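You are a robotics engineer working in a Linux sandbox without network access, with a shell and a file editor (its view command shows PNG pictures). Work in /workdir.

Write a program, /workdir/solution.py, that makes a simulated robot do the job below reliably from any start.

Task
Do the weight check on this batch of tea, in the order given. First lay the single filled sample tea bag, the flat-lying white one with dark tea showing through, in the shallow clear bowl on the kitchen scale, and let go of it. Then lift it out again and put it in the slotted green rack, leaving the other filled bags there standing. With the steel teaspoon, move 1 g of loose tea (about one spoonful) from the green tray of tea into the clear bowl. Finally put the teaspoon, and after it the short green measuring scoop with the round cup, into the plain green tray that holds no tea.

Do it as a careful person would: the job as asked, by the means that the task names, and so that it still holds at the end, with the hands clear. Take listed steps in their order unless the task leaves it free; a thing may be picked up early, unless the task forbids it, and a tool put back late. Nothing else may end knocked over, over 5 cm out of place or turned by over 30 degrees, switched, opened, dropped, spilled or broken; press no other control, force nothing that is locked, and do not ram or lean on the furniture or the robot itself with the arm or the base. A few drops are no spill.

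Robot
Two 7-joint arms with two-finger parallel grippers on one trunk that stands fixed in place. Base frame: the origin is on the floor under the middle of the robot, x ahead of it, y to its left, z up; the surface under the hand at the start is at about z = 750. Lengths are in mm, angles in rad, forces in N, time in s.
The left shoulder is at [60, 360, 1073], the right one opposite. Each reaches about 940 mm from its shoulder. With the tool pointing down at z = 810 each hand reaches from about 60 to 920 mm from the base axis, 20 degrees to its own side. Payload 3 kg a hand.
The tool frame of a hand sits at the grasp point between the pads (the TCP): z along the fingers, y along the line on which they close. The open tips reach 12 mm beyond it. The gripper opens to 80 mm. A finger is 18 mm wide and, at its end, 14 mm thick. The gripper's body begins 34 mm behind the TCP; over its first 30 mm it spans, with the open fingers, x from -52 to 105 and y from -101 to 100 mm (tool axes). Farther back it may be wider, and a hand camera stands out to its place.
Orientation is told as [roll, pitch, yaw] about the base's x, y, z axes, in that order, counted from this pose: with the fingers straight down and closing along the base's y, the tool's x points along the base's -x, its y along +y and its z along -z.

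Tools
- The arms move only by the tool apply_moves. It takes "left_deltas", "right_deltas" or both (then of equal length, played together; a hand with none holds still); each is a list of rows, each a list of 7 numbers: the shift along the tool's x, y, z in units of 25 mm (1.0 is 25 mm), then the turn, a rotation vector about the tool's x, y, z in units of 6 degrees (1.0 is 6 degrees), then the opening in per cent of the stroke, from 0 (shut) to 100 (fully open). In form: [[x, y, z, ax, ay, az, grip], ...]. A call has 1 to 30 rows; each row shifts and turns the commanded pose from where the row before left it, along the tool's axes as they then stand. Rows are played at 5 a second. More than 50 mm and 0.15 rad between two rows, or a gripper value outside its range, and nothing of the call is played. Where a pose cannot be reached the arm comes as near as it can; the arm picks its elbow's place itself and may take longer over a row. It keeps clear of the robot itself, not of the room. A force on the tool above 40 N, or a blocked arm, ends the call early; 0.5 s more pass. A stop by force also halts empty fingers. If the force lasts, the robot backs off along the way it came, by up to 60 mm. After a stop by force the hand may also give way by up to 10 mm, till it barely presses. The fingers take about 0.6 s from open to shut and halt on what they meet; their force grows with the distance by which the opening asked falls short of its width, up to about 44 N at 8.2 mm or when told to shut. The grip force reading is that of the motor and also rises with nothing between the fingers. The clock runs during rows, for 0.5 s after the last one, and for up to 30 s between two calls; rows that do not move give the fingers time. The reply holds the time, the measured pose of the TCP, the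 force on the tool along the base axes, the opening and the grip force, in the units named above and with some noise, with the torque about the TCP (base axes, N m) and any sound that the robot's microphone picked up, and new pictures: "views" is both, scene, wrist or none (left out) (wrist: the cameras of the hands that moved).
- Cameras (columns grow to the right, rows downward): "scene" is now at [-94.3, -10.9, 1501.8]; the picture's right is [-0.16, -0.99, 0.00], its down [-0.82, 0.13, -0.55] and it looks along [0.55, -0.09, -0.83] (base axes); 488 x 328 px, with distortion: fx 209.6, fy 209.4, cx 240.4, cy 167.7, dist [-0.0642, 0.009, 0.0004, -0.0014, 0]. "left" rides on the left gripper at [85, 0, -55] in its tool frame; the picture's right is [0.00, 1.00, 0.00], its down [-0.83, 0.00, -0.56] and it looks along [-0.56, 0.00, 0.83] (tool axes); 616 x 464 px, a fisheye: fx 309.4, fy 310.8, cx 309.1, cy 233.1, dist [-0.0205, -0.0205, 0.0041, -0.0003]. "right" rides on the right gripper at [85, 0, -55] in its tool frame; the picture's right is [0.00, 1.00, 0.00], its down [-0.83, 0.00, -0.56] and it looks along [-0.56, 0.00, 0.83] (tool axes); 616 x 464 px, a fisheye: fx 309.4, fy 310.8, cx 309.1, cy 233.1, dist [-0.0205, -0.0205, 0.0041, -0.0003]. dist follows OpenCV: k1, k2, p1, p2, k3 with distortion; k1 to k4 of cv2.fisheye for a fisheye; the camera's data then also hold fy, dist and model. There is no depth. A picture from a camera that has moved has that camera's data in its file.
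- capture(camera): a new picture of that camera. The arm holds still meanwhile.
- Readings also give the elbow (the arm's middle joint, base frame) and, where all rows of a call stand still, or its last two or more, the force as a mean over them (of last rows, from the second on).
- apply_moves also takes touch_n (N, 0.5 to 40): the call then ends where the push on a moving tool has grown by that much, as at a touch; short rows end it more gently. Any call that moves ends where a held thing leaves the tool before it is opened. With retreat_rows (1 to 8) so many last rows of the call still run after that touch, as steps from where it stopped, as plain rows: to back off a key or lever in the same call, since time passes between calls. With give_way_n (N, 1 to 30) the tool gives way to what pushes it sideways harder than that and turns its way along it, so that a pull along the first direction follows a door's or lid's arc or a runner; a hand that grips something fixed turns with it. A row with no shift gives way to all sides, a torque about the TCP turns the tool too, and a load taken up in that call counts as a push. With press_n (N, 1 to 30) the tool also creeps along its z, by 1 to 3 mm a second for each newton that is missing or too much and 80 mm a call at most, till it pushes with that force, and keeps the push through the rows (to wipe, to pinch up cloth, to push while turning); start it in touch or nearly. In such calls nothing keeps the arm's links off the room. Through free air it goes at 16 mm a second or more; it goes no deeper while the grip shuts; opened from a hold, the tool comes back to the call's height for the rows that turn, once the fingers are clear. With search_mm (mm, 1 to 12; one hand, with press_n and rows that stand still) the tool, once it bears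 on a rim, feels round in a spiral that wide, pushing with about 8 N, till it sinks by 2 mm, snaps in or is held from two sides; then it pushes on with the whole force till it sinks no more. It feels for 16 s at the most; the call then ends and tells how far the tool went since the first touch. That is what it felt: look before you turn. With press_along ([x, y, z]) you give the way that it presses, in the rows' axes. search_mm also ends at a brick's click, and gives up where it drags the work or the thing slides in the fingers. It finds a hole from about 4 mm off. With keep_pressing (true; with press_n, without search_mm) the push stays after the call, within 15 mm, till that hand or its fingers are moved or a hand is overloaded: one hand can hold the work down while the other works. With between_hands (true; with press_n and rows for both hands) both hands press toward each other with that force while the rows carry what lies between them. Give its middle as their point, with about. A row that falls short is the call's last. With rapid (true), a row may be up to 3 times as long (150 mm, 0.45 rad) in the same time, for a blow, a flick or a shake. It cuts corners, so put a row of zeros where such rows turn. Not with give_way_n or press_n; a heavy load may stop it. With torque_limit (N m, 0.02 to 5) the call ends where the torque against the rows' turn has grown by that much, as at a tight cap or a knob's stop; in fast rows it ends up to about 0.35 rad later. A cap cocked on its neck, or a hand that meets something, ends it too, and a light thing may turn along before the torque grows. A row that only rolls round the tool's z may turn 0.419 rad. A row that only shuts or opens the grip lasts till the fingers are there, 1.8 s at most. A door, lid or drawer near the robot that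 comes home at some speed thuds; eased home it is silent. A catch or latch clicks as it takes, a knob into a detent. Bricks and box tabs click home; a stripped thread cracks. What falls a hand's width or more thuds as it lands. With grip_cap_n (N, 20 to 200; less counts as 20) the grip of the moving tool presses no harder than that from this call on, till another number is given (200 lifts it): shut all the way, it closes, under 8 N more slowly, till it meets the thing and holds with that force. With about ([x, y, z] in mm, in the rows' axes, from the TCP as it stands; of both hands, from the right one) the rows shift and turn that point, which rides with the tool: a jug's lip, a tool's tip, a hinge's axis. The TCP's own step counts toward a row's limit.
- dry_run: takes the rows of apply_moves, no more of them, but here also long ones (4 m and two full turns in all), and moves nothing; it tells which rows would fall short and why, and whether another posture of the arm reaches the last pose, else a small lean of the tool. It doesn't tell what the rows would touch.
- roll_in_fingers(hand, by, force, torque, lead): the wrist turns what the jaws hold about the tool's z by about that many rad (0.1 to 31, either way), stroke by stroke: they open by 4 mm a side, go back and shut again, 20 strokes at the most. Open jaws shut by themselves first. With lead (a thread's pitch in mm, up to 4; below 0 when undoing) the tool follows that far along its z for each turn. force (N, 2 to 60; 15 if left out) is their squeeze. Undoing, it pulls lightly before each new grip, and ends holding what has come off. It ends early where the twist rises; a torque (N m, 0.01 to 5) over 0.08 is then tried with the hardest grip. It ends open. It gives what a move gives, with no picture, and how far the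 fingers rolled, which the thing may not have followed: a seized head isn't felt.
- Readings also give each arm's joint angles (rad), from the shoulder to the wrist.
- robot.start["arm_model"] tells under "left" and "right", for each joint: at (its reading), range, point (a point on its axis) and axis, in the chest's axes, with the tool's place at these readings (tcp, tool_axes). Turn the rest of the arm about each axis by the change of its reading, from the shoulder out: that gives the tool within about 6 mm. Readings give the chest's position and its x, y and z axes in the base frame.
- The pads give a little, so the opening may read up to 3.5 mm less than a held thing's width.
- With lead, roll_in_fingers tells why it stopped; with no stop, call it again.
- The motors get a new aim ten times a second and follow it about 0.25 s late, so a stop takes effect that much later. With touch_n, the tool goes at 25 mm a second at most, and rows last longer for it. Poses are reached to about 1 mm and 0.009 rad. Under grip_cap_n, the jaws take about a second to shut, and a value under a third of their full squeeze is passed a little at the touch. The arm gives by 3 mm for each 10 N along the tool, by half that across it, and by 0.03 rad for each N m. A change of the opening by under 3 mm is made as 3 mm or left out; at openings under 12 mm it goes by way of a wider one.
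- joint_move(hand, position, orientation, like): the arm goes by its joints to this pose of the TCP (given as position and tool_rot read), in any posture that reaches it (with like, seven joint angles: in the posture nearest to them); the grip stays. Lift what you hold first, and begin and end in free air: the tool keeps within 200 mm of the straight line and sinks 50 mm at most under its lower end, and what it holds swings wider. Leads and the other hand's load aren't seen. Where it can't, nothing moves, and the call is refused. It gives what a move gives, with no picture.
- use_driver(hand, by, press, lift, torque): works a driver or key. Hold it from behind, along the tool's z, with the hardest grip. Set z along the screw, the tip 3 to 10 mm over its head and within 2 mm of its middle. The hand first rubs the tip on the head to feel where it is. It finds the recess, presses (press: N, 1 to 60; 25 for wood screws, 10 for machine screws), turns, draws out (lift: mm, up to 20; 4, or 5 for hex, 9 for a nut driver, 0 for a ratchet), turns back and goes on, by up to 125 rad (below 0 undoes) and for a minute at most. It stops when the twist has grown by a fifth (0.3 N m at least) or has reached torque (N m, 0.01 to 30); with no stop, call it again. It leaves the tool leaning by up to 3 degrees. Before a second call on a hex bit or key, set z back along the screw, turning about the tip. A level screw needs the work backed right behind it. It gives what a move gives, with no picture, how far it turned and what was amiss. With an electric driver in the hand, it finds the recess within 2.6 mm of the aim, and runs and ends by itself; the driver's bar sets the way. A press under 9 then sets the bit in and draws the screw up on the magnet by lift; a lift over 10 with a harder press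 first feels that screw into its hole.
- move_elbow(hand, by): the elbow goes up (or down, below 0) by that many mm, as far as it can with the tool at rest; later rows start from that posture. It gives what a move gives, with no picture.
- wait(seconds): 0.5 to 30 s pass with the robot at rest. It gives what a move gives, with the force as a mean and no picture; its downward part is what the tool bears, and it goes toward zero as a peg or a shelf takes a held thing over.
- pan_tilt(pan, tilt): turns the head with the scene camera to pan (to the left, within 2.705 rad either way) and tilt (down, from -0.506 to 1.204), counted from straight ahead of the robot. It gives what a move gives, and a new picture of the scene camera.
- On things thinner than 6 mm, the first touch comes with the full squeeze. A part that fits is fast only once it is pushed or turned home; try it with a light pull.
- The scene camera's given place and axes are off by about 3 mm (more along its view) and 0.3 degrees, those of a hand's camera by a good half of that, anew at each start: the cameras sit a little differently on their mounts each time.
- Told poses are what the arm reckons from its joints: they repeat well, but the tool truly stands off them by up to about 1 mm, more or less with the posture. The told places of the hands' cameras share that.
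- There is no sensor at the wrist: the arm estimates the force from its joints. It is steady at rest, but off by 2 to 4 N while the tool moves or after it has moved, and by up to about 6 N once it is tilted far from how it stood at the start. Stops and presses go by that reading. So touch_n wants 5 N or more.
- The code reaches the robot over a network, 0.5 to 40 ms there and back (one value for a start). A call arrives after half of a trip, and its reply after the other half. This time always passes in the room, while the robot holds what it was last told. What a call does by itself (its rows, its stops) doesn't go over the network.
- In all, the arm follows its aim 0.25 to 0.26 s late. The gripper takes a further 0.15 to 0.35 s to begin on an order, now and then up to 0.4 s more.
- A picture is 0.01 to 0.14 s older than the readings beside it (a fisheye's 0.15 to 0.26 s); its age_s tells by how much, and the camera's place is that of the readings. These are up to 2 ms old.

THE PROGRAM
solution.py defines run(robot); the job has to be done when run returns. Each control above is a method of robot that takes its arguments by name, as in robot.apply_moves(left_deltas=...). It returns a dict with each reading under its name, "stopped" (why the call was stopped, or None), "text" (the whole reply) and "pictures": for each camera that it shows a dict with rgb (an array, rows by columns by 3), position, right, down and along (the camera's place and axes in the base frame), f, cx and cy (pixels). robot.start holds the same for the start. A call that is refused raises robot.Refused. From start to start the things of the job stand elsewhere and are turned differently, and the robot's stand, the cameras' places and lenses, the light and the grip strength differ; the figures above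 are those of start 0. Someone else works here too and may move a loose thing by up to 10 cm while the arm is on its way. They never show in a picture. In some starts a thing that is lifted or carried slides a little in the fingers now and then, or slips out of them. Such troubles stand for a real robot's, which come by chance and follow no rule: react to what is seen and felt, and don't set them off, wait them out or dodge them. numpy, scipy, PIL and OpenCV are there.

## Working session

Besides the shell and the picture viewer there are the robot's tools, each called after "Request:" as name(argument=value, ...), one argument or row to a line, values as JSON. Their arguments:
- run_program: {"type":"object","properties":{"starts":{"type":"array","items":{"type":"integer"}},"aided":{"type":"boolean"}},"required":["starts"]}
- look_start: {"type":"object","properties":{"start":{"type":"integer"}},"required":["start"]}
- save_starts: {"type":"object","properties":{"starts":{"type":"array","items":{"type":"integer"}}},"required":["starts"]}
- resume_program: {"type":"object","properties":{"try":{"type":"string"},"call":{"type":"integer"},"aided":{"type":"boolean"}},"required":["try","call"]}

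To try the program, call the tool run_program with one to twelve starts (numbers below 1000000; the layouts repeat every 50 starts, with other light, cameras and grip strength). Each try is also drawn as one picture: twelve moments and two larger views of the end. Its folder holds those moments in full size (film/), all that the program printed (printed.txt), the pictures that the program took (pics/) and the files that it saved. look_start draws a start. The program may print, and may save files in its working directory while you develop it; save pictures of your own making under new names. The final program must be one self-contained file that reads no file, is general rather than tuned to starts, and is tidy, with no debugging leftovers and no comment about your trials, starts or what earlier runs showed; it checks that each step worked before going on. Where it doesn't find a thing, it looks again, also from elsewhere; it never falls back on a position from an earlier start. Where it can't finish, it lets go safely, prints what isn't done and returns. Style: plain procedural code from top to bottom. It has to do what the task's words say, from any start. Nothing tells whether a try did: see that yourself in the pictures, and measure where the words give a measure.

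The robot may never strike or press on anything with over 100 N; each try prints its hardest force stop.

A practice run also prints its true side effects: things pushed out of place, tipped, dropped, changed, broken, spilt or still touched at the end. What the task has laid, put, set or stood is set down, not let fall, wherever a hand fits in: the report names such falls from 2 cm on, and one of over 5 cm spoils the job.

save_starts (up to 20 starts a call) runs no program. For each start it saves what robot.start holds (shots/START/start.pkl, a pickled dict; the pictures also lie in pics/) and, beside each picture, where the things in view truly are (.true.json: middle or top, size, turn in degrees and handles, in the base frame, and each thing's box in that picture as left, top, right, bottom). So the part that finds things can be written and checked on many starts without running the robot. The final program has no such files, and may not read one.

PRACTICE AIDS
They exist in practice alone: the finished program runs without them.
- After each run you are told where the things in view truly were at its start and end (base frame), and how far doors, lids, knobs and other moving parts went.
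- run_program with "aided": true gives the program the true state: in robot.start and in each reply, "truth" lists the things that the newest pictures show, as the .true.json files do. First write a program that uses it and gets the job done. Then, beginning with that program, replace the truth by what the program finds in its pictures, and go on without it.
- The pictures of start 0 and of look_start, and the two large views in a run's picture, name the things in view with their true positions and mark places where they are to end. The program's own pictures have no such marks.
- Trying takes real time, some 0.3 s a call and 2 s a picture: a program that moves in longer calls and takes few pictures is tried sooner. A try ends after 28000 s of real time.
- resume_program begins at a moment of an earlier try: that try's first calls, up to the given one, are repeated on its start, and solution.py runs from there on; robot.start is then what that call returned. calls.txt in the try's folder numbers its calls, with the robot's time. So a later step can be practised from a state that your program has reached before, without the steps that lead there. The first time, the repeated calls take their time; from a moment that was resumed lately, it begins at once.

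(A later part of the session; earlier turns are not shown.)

Request:
run_program(
  starts=[30,31,32,33,34,35,36,37,38,39],
)

```text
start 30: the program ran to its end; ended at 548 s after 338 calls; force stops 0; side effects: none; picture: runs/082_start30/film.png
truly, at the start (base frame, mm): sample tea bag middle [490.0, 117.0, 757.0], turned -90.0 degrees; weighing bowl middle [629.0, -264.0, 801.0], turned -90.0 degrees; slotted rack middle [701.0, 315.0, 781.0], turned -90.0 degrees; teaspoon middle [436.0, -58.0, 757.0], turned 131.0 degrees; tea tray middle [702.0, -80.0, 780.0], turned -89.0 degrees; bright green tray middle [691.0, 86.0, 780.0], turned -87.0 degrees; measuring scoop middle [438.0, -246.0, 763.0], turned -137.0 degrees; empty tea bag middle [666.0, -416.0, 797.0]; bag bundle middle [695.0, -414.0, 798.0], turned -91.0 degrees; pink basket middle [647.0, -413.0, 786.0], turned -91.0 degrees; bag bundle middle [720.0, -415.0, 798.0], turned -92.0 degrees; empty tea bag middle [577.0, -407.0, 758.0]; filled tea bag middle [603.0, 223.0, 825.0], turned -89.0 degrees; empty tea bag middle [576.0, -402.0, 756.0]; bag bundle middle [746.0, -415.0, 798.0], turned -91.0 degrees; empty tea bag middle [587.0, -416.0, 757.0]
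truly, at the end (base frame, mm): sample tea bag middle [531.0, 270.0, 782.0]; weighing bowl middle [629.0, -265.0, 801.0], turned -90.0 degrees; slotted rack middle [701.0, 315.0, 781.0], turned -90.0 degrees; teaspoon middle [721.0, 60.0, 761.0], turned 3.0 degrees; tea tray middle [702.0, -80.0, 780.0], turned -89.0 degrees; bright green tray middle [691.0, 86.0, 780.0], turned -87.0 degrees; measuring scoop middle [613.0, 72.0, 767.0], turned -106.0 degrees; tare button middle [539.0, -251.0, 772.0], slid to -0.0 (shut 0.0, open 2.0); power button middle [545.0, -231.0, 772.0], slid to -0.0 (shut 0.0, open 2.0); kitchen scale middle [606.0, -258.0, 766.0], turned -105.0 degrees; empty tea bag middle [576.0, -402.0, 756.0]; empty tea bag middle [577.0, -407.0, 758.0]; empty tea bag middle [587.0, -416.0, 757.0]; empty tea bag middle [666.0, -416.0, 797.0]; pink basket middle [647.0, -413.0, 786.0], turned -91.0 degrees; bag bundle middle [695.0, -414.0, 798.0], turned -91.0 degrees
truly, parts that move: power button slides from 0 (shut) to 2 (open) mm: -0 at the start, -0 to -0 on the way, -0 at the end; tare button slides from 0 (shut) to 2 (open) mm: -0 at the start, -0 to -0 on the way, -0 at the end
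tea in the bowl: about 1.01 g
done

start 31: the program ran to its end; ended at 409 s after 254 calls; force stops 0; side effects: none; picture: runs/082_start31/film.png
truly, at the start (base frame, mm): sample tea bag middle [540.0, 117.0, 757.0], turned -90.0 degrees; weighing bowl middle [679.0, -264.0, 801.0], turned -90.0 degrees; slotted rack middle [751.0, 315.0, 781.0], turned -90.0 degrees; teaspoon middle [530.0, -72.0, 757.0], turned 98.0 degrees; tea tray middle [752.0, -80.0, 780.0], turned -89.0 degrees; bright green tray middle [741.0, 86.0, 780.0], turned -87.0 degrees; measuring scoop middle [475.0, -341.0, 763.0], turned 177.0 degrees; tare button middle [589.0, -251.0, 772.0], slid to -0.0 (shut 0.0, open 2.0); power button middle [595.0, -231.0, 772.0], slid to -0.0 (shut 0.0, open 2.0); filled tea bag middle [653.0, 223.0, 825.0], turned -89.0 degrees; filled tea bag middle [673.0, 223.0, 825.0], turned -90.0 degrees; kitchen scale middle [656.0, -258.0, 766.0], turned -105.0 degrees; filled tea bag middle [660.0, 299.0, 825.0], turned -89.0 degrees; filled tea bag middle [690.0, 223.0, 824.0], turned -89.0 degrees; empty tea bag middle [626.0, -402.0, 756.0]; empty tea bag middle [627.0, -407.0, 758.0]
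truly, at the end (base frame, mm): sample tea bag middle [585.0, 256.0, 782.0]; weighing bowl middle [679.0, -264.0, 801.0], turned -90.0 degrees; slotted rack middle [751.0, 315.0, 781.0], turned -90.0 degrees; teaspoon middle [749.0, 60.0, 761.0], turned 3.0 degrees; tea tray middle [752.0, -80.0, 780.0], turned -89.0 degrees; bright green tray middle [741.0, 86.0, 780.0], turned -87.0 degrees; measuring scoop middle [662.0, 91.0, 767.0], turned 40.0 degrees; tare button middle [589.0, -251.0, 772.0], slid to -0.0 (shut 0.0, open 2.0); power button middle [595.0, -231.0, 772.0], slid to -0.0 (shut 0.0, open 2.0); kitchen scale middle [656.0, -258.0, 766.0], turned -105.0 degrees; empty tea bag middle [626.0, -402.0, 756.0]; empty tea bag middle [627.0, -407.0, 758.0]; empty tea bag middle [637.0, -416.0, 757.0]; pink basket middle [697.0, -413.0, 786.0], turned -91.0 degrees; empty tea bag middle [716.0, -416.0, 797.0]; bag bundle middle [745.0, -414.0, 798.0], turned -91.0 degrees
truly, parts that move: tare button slides from 0 (shut) to 2 (open) mm: -0 at the start, -0 to -0 on the way, -0 at the end; power button slides from 0 (shut) to 2 (open) mm: -0 at the start, -0 to -0 on the way, -0 at the end
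tea in the bowl: about 0.92 g
done

start 32: the program ran to its end; ended at 1073 s after 1045 calls; force stops 0; side effects: none; picture: runs/082_start32/film.png
truly, at the start (base frame, mm): sample tea bag middle [540.0, 17.0, 757.0], turned -90.0 degrees; weighing bowl middle [679.0, -364.0, 801.0], turned -90.0 degrees; slotted rack middle [751.0, 215.0, 781.0], turned -90.0 degrees; teaspoon middle [531.0, -151.0, 757.0], turned -115.0 degrees; tea tray middle [752.0, -180.0, 780.0], turned -89.0 degrees; bright green tray middle [741.0, -14.0, 780.0], turned -87.0 degrees; measuring scoop middle [478.0, -278.0, 763.0], turned 88.0 degrees; kitchen scale middle [656.0, -358.0, 766.0], turned -105.0 degrees; empty tea bag middle [627.0, -507.0, 758.0]
truly, at the end (base frame, mm): sample tea bag middle [592.0, 170.0, 781.0]; weighing bowl middle [542.0, -370.0, 780.0], turned -85.0 degrees; slotted rack middle [751.0, 215.0, 781.0], turned -90.0 degrees; teaspoon middle [531.0, -151.0, 757.0], turned -115.0 degrees; tea tray middle [752.0, -180.0, 780.0], turned -89.0 degrees; bright green tray middle [741.0, -14.0, 780.0], turned -87.0 degrees; measuring scoop middle [478.0, -278.0, 763.0], turned 88.0 degrees; tare button middle [589.0, -351.0, 772.0], slid to -0.0 (shut 0.0, open 2.0); kitchen scale middle [656.0, -358.0, 766.0], turned -105.0 degrees; empty tea bag middle [626.0, -507.0, 758.0]; empty tea bag middle [636.0, -517.0, 757.0]; pink basket middle [697.0, -513.0, 786.0], turned -91.0 degrees; empty tea bag middle [716.0, -516.0, 797.0]; bag bundle middle [745.0, -514.0, 798.0], turned -91.0 degrees; filled tea bag middle [667.0, 274.0, 826.0], turned -89.0 degrees; bag bundle middle [770.0, -515.0, 798.0], turned -92.0 degrees
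truly, parts that move: tare button slides from 0 (shut) to 2 (open) mm: -0 at the start, -0 to -0 on the way, -0 at the end; power button slides from 0 (shut) to 2 (open) mm: -0 at the start, -0 to -0 on the way, -0 at the end
dose_tea: the bowl cannot be made out
dose_tea: the bowl cannot be made out
dose_tea: the bowl cannot be made out
dose_tea: the bowl cannot be made out
dose_tea: the bowl cannot be made out
dose_tea: the bowl cannot be made out
dose_tea: the bowl cannot be made out
dose_tea: the bowl cannot be made out
dose_tea: the bowl cannot be made out
dose_tea: the bowl cannot be made out
dose_tea: the bowl cannot be made out
dose_tea: the bowl cannot be made out
not done: spoon 1 g of tea into the bowl; put the teaspoon in the plain tray; put the scoop in the plain tray

start 33: the program ran to its end; ended at 431 s after 265 calls; force stops 0; side effects: none; picture: runs/082_start33/film.png
truly, at the start (base frame, mm): sample tea bag middle [490.0, 17.0, 757.0], turned -90.0 degrees; weighing bowl middle [629.0, -364.0, 801.0], turned -90.0 degrees; slotted rack middle [701.0, 215.0, 781.0], turned -90.0 degrees; teaspoon middle [413.0, -201.0, 757.0], turned 89.0 degrees; tea tray middle [702.0, -180.0, 780.0], turned -88.0 degrees; bright green tray middle [691.0, -14.0, 780.0], turned -87.0 degrees; measuring scoop middle [433.0, -393.0, 763.0], turned -23.0 degrees; filled tea bag middle [603.0, 123.0, 825.0], turned -89.0 degrees; filled tea bag middle [623.0, 124.0, 825.0], turned -90.0 degrees; filled tea bag middle [640.0, 123.0, 824.0], turned -89.0 degrees; filled tea bag middle [657.0, 122.0, 826.0], turned -90.0 degrees; filled tea bag middle [678.0, 123.0, 825.0], turned -91.0 degrees; filled tea bag middle [610.0, 200.0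, 825.0], turned -89.0 degrees; filled tea bag middle [627.0, 199.0, 826.0], turned -91.0 degrees; filled tea bag middle [695.0, 123.0, 825.0], turned -90.0 degrees; filled tea bag middle [647.0, 199.0, 824.0], turned -89.0 degrees
truly, at the end (base frame, mm): sample tea bag middle [548.0, 153.0, 781.0]; weighing bowl middle [630.0, -365.0, 801.0], turned -90.0 degrees; slotted rack middle [701.0, 215.0, 781.0], turned -90.0 degrees; teaspoon middle [721.0, -41.0, 761.0], turned 3.0 degrees; tea tray middle [702.0, -180.0, 780.0], turned -88.0 degrees; bright green tray middle [693.0, -14.0, 780.0], turned -87.0 degrees; measuring scoop middle [627.0, -6.0, 767.0], turned 61.0 degrees; power button middle [545.0, -331.0, 772.0], slid to -0.0 (shut 0.0, open 2.0); tare button middle [539.0, -351.0, 772.0], slid to -0.0 (shut 0.0, open 2.0); kitchen scale middle [606.0, -358.0, 766.0], turned -105.0 degrees; empty tea bag middle [576.0, -502.0, 756.0]; empty tea bag middle [577.0, -506.0, 758.0]; empty tea bag middle [587.0, -516.0, 757.0]; empty tea bag middle [666.0, -515.0, 797.0]; pink basket middle [647.0, -512.0, 786.0], turned -91.0 degrees; bag bundle middle [695.0, -514.0, 798.0], turned -91.0 degrees
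truly, parts that move: tare button slides from 0 (shut) to 2 (open) mm: -0 at the start, -0 to -0 on the way, -0 at the end; power button slides from 0 (shut) to 2 (open) mm: -0 at the start, -0 to -0 on the way, -0 at the end
put_bag_in_rack: stopped in row 6 (right hand): the held thing left the tool; the commanded pose is now the measured one
tea in the bowl: about 0.92 g
done

start 34: the program ran to its end; ended at 385 s after 232 calls; force stops 0; side effects: none; picture: runs/082_start34/film.png
truly, at the start (base frame, mm): sample tea bag middle [540.0, 67.0, 757.0], turned -90.0 degrees; weighing bowl middle [679.0, -314.0, 801.0], turned -90.0 degrees; slotted rack middle [751.0, 265.0, 781.0], turned -90.0 degrees; teaspoon middle [505.0, -165.0, 757.0], turned -166.0 degrees; tea tray middle [752.0, -130.0, 780.0], turned -89.0 degrees; bright green tray middle [741.0, 36.0, 780.0], turned -87.0 degrees; measuring scoop middle [472.0, -281.0, 763.0], turned 66.0 degrees; filled tea bag middle [653.0, 173.0, 825.0], turned -89.0 degrees; filled tea bag middle [673.0, 173.0, 825.0], turned -90.0 degrees; filled tea bag middle [690.0, 173.0, 824.0], turned -89.0 degrees; filled tea bag middle [707.0, 172.0, 826.0], turned -90.0 degrees; filled tea bag middle [728.0, 173.0, 825.0], turned -91.0 degrees; filled tea bag middle [660.0, 249.0, 825.0], turned -89.0 degrees; filled tea bag middle [745.0, 173.0, 825.0], turned -90.0 degrees; filled tea bag middle [677.0, 248.0, 826.0], turned -91.0 degrees; filled tea bag middle [698.0, 249.0, 824.0], turned -89.0 degrees
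truly, at the end (base frame, mm): sample tea bag middle [584.0, 223.0, 781.0]; weighing bowl middle [679.0, -314.0, 801.0], turned -90.0 degrees; slotted rack middle [751.0, 265.0, 781.0], turned -90.0 degrees; teaspoon middle [770.0, 11.0, 761.0], turned 4.0 degrees; tea tray middle [752.0, -130.0, 780.0], turned -89.0 degrees; bright green tray middle [741.0, 36.0, 780.0], turned -87.0 degrees; measuring scoop middle [670.0, 44.0, 767.0], turned 56.0 degrees; tare button middle [589.0, -301.0, 772.0], slid to -0.0 (shut 0.0, open 2.0); power button middle [595.0, -281.0, 772.0], slid to -0.0 (shut 0.0, open 2.0); kitchen scale middle [656.0, -308.0, 766.0], turned -105.0 degrees; empty tea bag middle [626.0, -452.0, 756.0]; empty tea bag middle [627.0, -457.0, 758.0]; empty tea bag middle [637.0, -466.0, 757.0]; pink basket middle [697.0, -463.0, 786.0], turned -91.0 degrees; empty tea bag middle [716.0, -466.0, 797.0]; bag bundle middle [745.0, -464.0, 798.0], turned -91.0 degrees
truly, parts that move: tare button slides from 0 (shut) to 2 (open) mm: -0 at the start, -0 to -0 on the way, -0 at the end; power button slides from 0 (shut) to 2 (open) mm: -0 at the start, -0 to -0 on the way, -0 at the end
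tea in the bowl: about 0.92 g
done

start 35: the program ran to its end; ended at 604 s after 373 calls; force stops 0; side effects: none; picture: runs/082_start35/film.png
truly, at the start (base frame, mm): sample tea bag middle [490.0, 67.0, 757.0], turned -90.0 degrees; weighing bowl middle [629.0, -314.0, 801.0], turned -90.0 degrees; slotted rack middle [701.0, 265.0, 781.0], turned -90.0 degrees; teaspoon middle [455.0, -129.0, 757.0], turned -125.0 degrees; tea tray middle [702.0, -130.0, 780.0], turned -88.0 degrees; bright green tray middle [691.0, 36.0, 780.0], turned -87.0 degrees; measuring scoop middle [435.0, -466.0, 763.0], turned -58.0 degrees; tare button middle [539.0, -301.0, 772.0], slid to -0.0 (shut 0.0, open 2.0); power button middle [545.0, -281.0, 772.0], slid to -0.0 (shut 0.0, open 2.0); kitchen scale middle [606.0, -308.0, 766.0], turned -105.0 degrees; empty tea bag middle [666.0, -465.0, 797.0]; pink basket middle [647.0, -462.0, 786.0], turned -91.0 degrees; empty tea bag middle [576.0, -452.0, 756.0]; empty tea bag middle [577.0, -456.0, 758.0]; bag bundle middle [695.0, -464.0, 798.0], turned -91.0 degrees; empty tea bag middle [567.0, -458.0, 754.0]
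truly, at the end (base frame, mm): sample tea bag middle [544.0, 214.0, 781.0]; weighing bowl middle [624.0, -310.0, 801.0], turned -90.0 degrees; slotted rack middle [701.0, 265.0, 781.0], turned -90.0 degrees; teaspoon middle [721.0, 13.0, 761.0], turned 3.0 degrees; tea tray middle [702.0, -130.0, 780.0], turned -88.0 degrees; bright green tray middle [691.0, 36.0, 780.0], turned -87.0 degrees; measuring scoop middle [617.0, 27.0, 767.0], turned -16.0 degrees; tare button middle [539.0, -301.0, 772.0], slid to -0.0 (shut 0.0, open 2.0); power button middle [545.0, -281.0, 772.0], slid to -0.0 (shut 0.0, open 2.0); kitchen scale middle [606.0, -308.0, 766.0], turned -105.0 degrees; empty tea bag middle [577.0, -456.0, 758.0]; empty tea bag middle [587.0, -466.0, 757.0]; empty tea bag middle [666.0, -465.0, 797.0]; pink basket middle [647.0, -462.0, 786.0], turned -91.0 degrees; bag bundle middle [695.0, -464.0, 798.0], turned -91.0 degrees; filled tea bag middle [617.0, 324.0, 826.0], turned -89.0 degrees
truly, parts that move: tare button slides from 0 (shut) to 2 (open) mm: -0 at the start, -0 to -0 on the way, -0 at the end; power button slides from 0 (shut) to 2 (open) mm: -0 at the start, -0 to -0 on the way, -0 at the end
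put_bag_in_rack: stopped in row 5 (right hand): the held thing left the tool; the commanded pose is now the measured one
tea in the bowl: about 1.01 g
done

start 36: the program ran to its end; ended at 543 s after 331 calls; force stops 0; side effects: none; picture: runs/082_start36/film.png
truly, at the start (base frame, mm): sample tea bag middle [490.0, 17.0, 757.0], turned -90.0 degrees; weighing bowl middle [629.0, -364.0, 801.0], turned -90.0 degrees; slotted rack middle [701.0, 215.0, 781.0], turned -90.0 degrees; teaspoon middle [481.0, -178.0, 757.0], turned 97.0 degrees; tea tray middle [702.0, -180.0, 780.0], turned -88.0 degrees; bright green tray middle [691.0, -14.0, 780.0], turned -87.0 degrees; measuring scoop middle [435.0, -332.0, 763.0], turned 165.0 degrees; filled tea bag middle [603.0, 123.0, 825.0], turned -89.0 degrees; filled tea bag middle [623.0, 124.0, 825.0], turned -90.0 degrees; filled tea bag middle [640.0, 123.0, 824.0], turned -89.0 degrees; filled tea bag middle [657.0, 122.0, 826.0], turned -90.0 degrees; filled tea bag middle [610.0, 200.0, 825.0], turned -89.0 degrees; filled tea bag middle [678.0, 123.0, 825.0], turned -91.0 degrees; filled tea bag middle [627.0, 199.0, 826.0], turned -91.0 degrees; filled tea bag middle [647.0, 199.0, 824.0], turned -89.0 degrees; filled tea bag middle [695.0, 123.0, 825.0], turned -90.0 degrees
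truly, at the end (base frame, mm): sample tea bag middle [544.0, 167.0, 781.0]; weighing bowl middle [629.0, -364.0, 801.0], turned -90.0 degrees; slotted rack middle [701.0, 216.0, 781.0], turned -90.0 degrees; teaspoon middle [720.0, -40.0, 761.0], turned 3.0 degrees; tea tray middle [702.0, -180.0, 780.0], turned -88.0 degrees; bright green tray middle [691.0, -14.0, 780.0], turned -87.0 degrees; measuring scoop middle [608.0, -25.0, 767.0], turned -124.0 degrees; power button middle [545.0, -331.0, 772.0], slid to -0.0 (shut 0.0, open 2.0); tare button middle [539.0, -351.0, 772.0], slid to -0.0 (shut 0.0, open 2.0); kitchen scale middle [606.0, -358.0, 766.0], turned -105.0 degrees; empty tea bag middle [576.0, -502.0, 756.0]; empty tea bag middle [577.0, -506.0, 758.0]; empty tea bag middle [587.0, -516.0, 757.0]; empty tea bag middle [666.0, -515.0, 797.0]; pink basket middle [647.0, -512.0, 786.0], turned -91.0 degrees; bag bundle middle [695.0, -514.0, 798.0], turned -91.0 degrees
truly, parts that move: tare button slides from 0 (shut) to 2 (open) mm: -0 at the start, -0 to -0 on the way, -0 at the end; power button slides from 0 (shut) to 2 (open) mm: -0 at the start, -0 to -0 on the way, -0 at the end
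tea in the bowl: about 1.01 g
done

start 37: the program ran to its end; ended at 395 s after 242 calls; force stops 0; side effects: none; picture: runs/082_start37/film.png
truly, at the start (base frame, mm): sample tea bag middle [540.0, 117.0, 757.0], turned -90.0 degrees; weighing bowl middle [679.0, -264.0, 801.0], turned -90.0 degrees; slotted rack middle [751.0, 315.0, 781.0], turned -90.0 degrees; teaspoon middle [504.0, -59.0, 757.0], turned 173.0 degrees; tea tray middle [752.0, -80.0, 780.0], turned -89.0 degrees; bright green tray middle [741.0, 86.0, 780.0], turned -87.0 degrees; measuring scoop middle [480.0, -273.0, 763.0], turned 123.0 degrees; empty tea bag middle [716.0, -416.0, 797.0]; pink basket middle [697.0, -413.0, 786.0], turned -91.0 degrees; empty tea bag middle [627.0, -407.0, 758.0]; bag bundle middle [745.0, -414.0, 798.0], turned -91.0 degrees; empty tea bag middle [626.0, -402.0, 756.0]; empty tea bag middle [617.0, -408.0, 754.0]; empty tea bag middle [626.0, -413.0, 755.0]; empty tea bag middle [637.0, -416.0, 757.0]; tare button middle [589.0, -251.0, 772.0], slid to -0.0 (shut 0.0, open 2.0)
truly, at the end (base frame, mm): sample tea bag middle [581.0, 261.0, 781.0]; weighing bowl middle [679.0, -264.0, 801.0], turned -90.0 degrees; slotted rack middle [751.0, 315.0, 781.0], turned -90.0 degrees; teaspoon middle [741.0, 59.0, 761.0], turned 2.0 degrees; tea tray middle [752.0, -80.0, 780.0], turned -89.0 degrees; bright green tray middle [741.0, 86.0, 780.0], turned -87.0 degrees; measuring scoop middle [656.0, 79.0, 767.0], turned -141.0 degrees; tare button middle [589.0, -251.0, 772.0], slid to -0.0 (shut 0.0, open 2.0); power button middle [595.0, -231.0, 772.0], slid to -0.0 (shut 0.0, open 2.0); kitchen scale middle [656.0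, -258.0, 766.0], turned -105.0 degrees; empty tea bag middle [626.0, -402.0, 756.0]; empty tea bag middle [627.0, -407.0, 758.0]; empty tea bag middle [637.0, -416.0, 757.0]; pink basket middle [697.0, -413.0, 786.0], turned -91.0 degrees; empty tea bag middle [716.0, -416.0, 797.0]; bag bundle middle [745.0, -414.0, 798.0], turned -91.0 degrees
truly, parts that move: tare button slides from 0 (shut) to 2 (open) mm: -0 at the start, -0 to -0 on the way, -0 at the end; power button slides from 0 (shut) to 2 (open) mm: -0 at the start, -0 to -0 on the way, -0 at the end
tea in the bowl: about 1.01 g
done

start 38: the program ran to its end; ended at 747 s after 468 calls; force stops 0; side effects: none; picture: runs/082_start38/film.png
truly, at the start (base frame, mm): sample tea bag middle [490.0, 17.0, 757.0], turned -90.0 degrees; weighing bowl middle [629.0, -364.0, 801.0], turned -90.0 degrees; slotted rack middle [701.0, 215.0, 781.0], turned -90.0 degrees; teaspoon middle [432.0, -128.0, 757.0], turned 74.0 degrees; tea tray middle [702.0, -180.0, 780.0], turned -88.0 degrees; bright green tray middle [691.0, -14.0, 780.0], turned -87.0 degrees; measuring scoop middle [444.0, -301.0, 763.0], turned -152.0 degrees; filled tea bag middle [603.0, 123.0, 825.0], turned -89.0 degrees; filled tea bag middle [623.0, 124.0, 825.0], turned -90.0 degrees; filled tea bag middle [640.0, 123.0, 824.0], turned -89.0 degrees; filled tea bag middle [610.0, 200.0, 825.0], turned -89.0 degrees; filled tea bag middle [627.0, 199.0, 826.0], turned -91.0 degrees; filled tea bag middle [657.0, 122.0, 826.0], turned -90.0 degrees; filled tea bag middle [647.0, 199.0, 824.0], turned -89.0 degrees; filled tea bag middle [678.0, 123.0, 825.0], turned -91.0 degrees; filled tea bag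 middle [665.0, 197.0, 825.0], turned -89.0 degrees
truly, at the end (base frame, mm): sample tea bag middle [549.0, 163.0, 781.0]; weighing bowl middle [629.0, -364.0, 801.0], turned -90.0 degrees; slotted rack middle [701.0, 216.0, 781.0], turned -90.0 degrees; teaspoon middle [722.0, -37.0, 761.0], turned 2.0 degrees; tea tray middle [702.0, -180.0, 780.0], turned -88.0 degrees; bright green tray middle [691.0, -14.0, 780.0], turned -87.0 degrees; measuring scoop middle [610.0, -25.0, 767.0], turned -123.0 degrees; power button middle [545.0, -331.0, 772.0], slid to -0.0 (shut 0.0, open 2.0); tare button middle [539.0, -351.0, 772.0], slid to -0.0 (shut 0.0, open 2.0); kitchen scale middle [606.0, -358.0, 766.0], turned -105.0 degrees; empty tea bag middle [577.0, -506.0, 758.0]; empty tea bag middle [587.0, -516.0, 757.0]; empty tea bag middle [666.0, -515.0, 797.0]; pink basket middle [647.0, -512.0, 786.0], turned -91.0 degrees; bag bundle middle [695.0, -514.0, 798.0], turned -91.0 degrees; filled tea bag middle [617.0, 274.0, 826.0], turned -89.0 degrees
truly, parts that move: tare button slides from 0 (shut) to 2 (open) mm: -0 at the start, -0 to -0 on the way, -0 at the end; power button slides from 0 (shut) to 2 (open) mm: -0 at the start, -0 to -0 on the way, -0 at the end
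dose_tea: the hand did not get there
dose_tea: the hand did not get there
tea in the bowl: about 1.01 g
done

start 39: the program ran to its end; ended at 352 s after 212 calls; force stops 0; side effects: none; picture: runs/082_start39/film.png
truly, at the start (base frame, mm): sample tea bag middle [540.0, 67.0, 757.0], turned -90.0 degrees; weighing bowl middle [679.0, -314.0, 801.0], turned -90.0 degrees; slotted rack middle [751.0, 265.0, 781.0], turned -90.0 degrees; teaspoon middle [511.0, -61.0, 757.0], turned 30.0 degrees; tea tray middle [752.0, -130.0, 780.0], turned -88.0 degrees; bright green tray middle [741.0, 36.0, 780.0], turned -87.0 degrees; measuring scoop middle [475.0, -253.0, 763.0], turned -55.0 degrees; filled tea bag middle [653.0, 173.0, 825.0], turned -89.0 degrees; filled tea bag middle [673.0, 174.0, 825.0], turned -90.0 degrees; filled tea bag middle [690.0, 173.0, 824.0], turned -89.0 degrees; filled tea bag middle [707.0, 172.0, 826.0], turned -90.0 degrees; filled tea bag middle [728.0, 173.0, 825.0], turned -91.0 degrees; filled tea bag middle [745.0, 173.0, 825.0], turned -90.0 degrees; filled tea bag middle [660.0, 250.0, 825.0], turned -89.0 degrees; filled tea bag middle [677.0, 249.0, 826.0], turned -91.0 degrees; filled tea bag middle [697.0, 249.0, 824.0], turned -89.0 degrees
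truly, at the end (base frame, mm): sample tea bag middle [587.0, 223.0, 782.0]; weighing bowl middle [680.0, -315.0, 801.0], turned -90.0 degrees; slotted rack middle [751.0, 266.0, 781.0], turned -90.0 degrees; teaspoon middle [767.0, 13.0, 761.0], turned 3.0 degrees; tea tray middle [752.0, -130.0, 780.0], turned -89.0 degrees; bright green tray middle [741.0, 36.0, 780.0], turned -87.0 degrees; measuring scoop middle [660.0, 23.0, 767.0], turned -124.0 degrees; tare button middle [589.0, -301.0, 772.0], slid to -0.0 (shut 0.0, open 2.0); power button middle [595.0, -281.0, 772.0], slid to -0.0 (shut 0.0, open 2.0); kitchen scale middle [656.0, -308.0, 766.0], turned -105.0 degrees; empty tea bag middle [626.0, -452.0, 756.0]; empty tea bag middle [627.0, -456.0, 758.0]; empty tea bag middle [637.0, -466.0, 757.0]; pink basket middle [697.0, -463.0, 786.0], turned -91.0 degrees; empty tea bag middle [716.0, -465.0, 797.0]; bag bundle middle [745.0, -464.0, 798.0], turned -91.0 degrees
truly, parts that move: tare button slides from 0 (shut) to 2 (open) mm: -0 at the start, -0 to -0 on the way, -0 at the end; power button slides from 0 (shut) to 2 (open) mm: -0 at the start, -0 to -0 on the way, -0 at the end
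tea in the bowl: about 0.92 g
done
```

```bash
cd /workdir; ls runs | tail -20; ls runs/082*32* 2>/dev/null | head; wc -l src/*.py solution.py
```

```text
081_start422
081_start423
081_start424
081_start425
081_start426
081_start427
081_start428
081_start429
081_start455
081_start459
082_start30
082_start31
082_start32
082_start33
082_start34
082_start35
082_start36
082_start37
082_start38
082_start39
calls.txt
film
film.png
pics
printed.txt
solution.py
   230 src/a_head.py
   109 src/b_vision.py
   141 src/c_motion.py
   131 src/d_find.py
   255 src/e_handle.py
   431 src/f_steps.py
  1297 solution.py
  2594 total
```

```bash
cd /workdir; cat runs/082_start32/printed.txt | head -30; ls runs/082_start32/film; ls runs/082_start32/pics | wc -l; head -80 runs/082_start32/calls.txt | cut -c1-200
```

```text
dose_tea: the bowl cannot be made out
dose_tea: the bowl cannot be made out
dose_tea: the bowl cannot be made out
dose_tea: the bowl cannot be made out
dose_tea: the bowl cannot be made out
dose_tea: the bowl cannot be made out
dose_tea: the bowl cannot be made out
dose_tea: the bowl cannot be made out
dose_tea: the bowl cannot be made out
dose_tea: the bowl cannot be made out
dose_tea: the bowl cannot be made out
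dose_tea: the bowl cannot be made out
not done: spoon 1 g of tea into the bowl; put the teaspoon in the plain tray; put the scoop in the plain tray
00_0s.png
01_68s.png
02_104s.png
03_134s.png
04_190s.png
05_268s.png
06_370s.png
07_510s.png
08_703s.png
09_822s.png
10_961s.png
11_1073s.png
646
1 3.2 s apply_moves
2 4.7 s apply_moves
3 5.4 s apply_moves
4 5.5 s capture
5 6.9 s apply_moves
6 7.6 s apply_moves
7 7.7 s capture
8 10.2 s apply_moves
9 11.0 s apply_moves
10 11.0 s capture
11 12.4 s apply_moves
12 13.1 s apply_moves
13 13.1 s capture
14 14.9 s apply_moves
15 15.6 s apply_moves
16 15.6 s capture
17 49.8 s apply_moves
18 50.5 s apply_moves
19 50.5 s capture
20 57.1 s apply_moves
21 57.8 s apply_moves
22 57.8 s capture
23 62.1 s apply_moves
24 62.9 s apply_moves
25 62.9 s capture
26 65.9 s apply_moves
27 66.6 s apply_moves
28 66.6 s capture
29 67.8 s dry_run
30 68.4 s dry_run
31 70.9 s apply_moves
32 71.6 s apply_moves
33 71.7 s capture
34 72.9 s apply_moves
35 74.6 s apply_moves
36 76.7 s apply_moves
37 78.9 s apply_moves
38 80.0 s apply_moves
39 81.7 s apply_moves
40 81.8 s dry_run
41 82.6 s apply_moves
42 85.3 s apply_moves
43 87.2 s apply_moves
44 88.0 s apply_moves
45 88.0 s capture
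46 89.4 s apply_moves
47 91.1 s apply_moves
48 92.6 s apply_moves
49 94.0 s apply_moves
50 95.8 s apply_moves
51 96.5 s apply_moves
52 96.5 s capture
53 98.5 s apply_moves
54 99.2 s apply_moves
55 99.2 s capture
56 104.1 s apply_moves
57 104.8 s apply_moves
58 104.9 s capture
59 109.2 s apply_moves
60 109.9 s apply_moves
61 110.0 s capture
62 110.9 s apply_moves
63 111.6 s apply_moves
64 111.7 s capture
65 112.5 s dry_run
66 112.5 s dry_run
67 119.1 s apply_moves
68 120.0 s move_elbow
69 120.7 s apply_moves
70 120.8 s capture
71 122.3 s apply_moves
72 124.1 s apply_moves
73 126.4 s apply_moves
74 128.9 s apply_moves
75 130.0 s apply_moves
76 131.7 s apply_moves
77 131.8 s dry_run
78 133.9 s apply_moves
79 140.4 s apply_moves
80 141.3 s apply_moves
```

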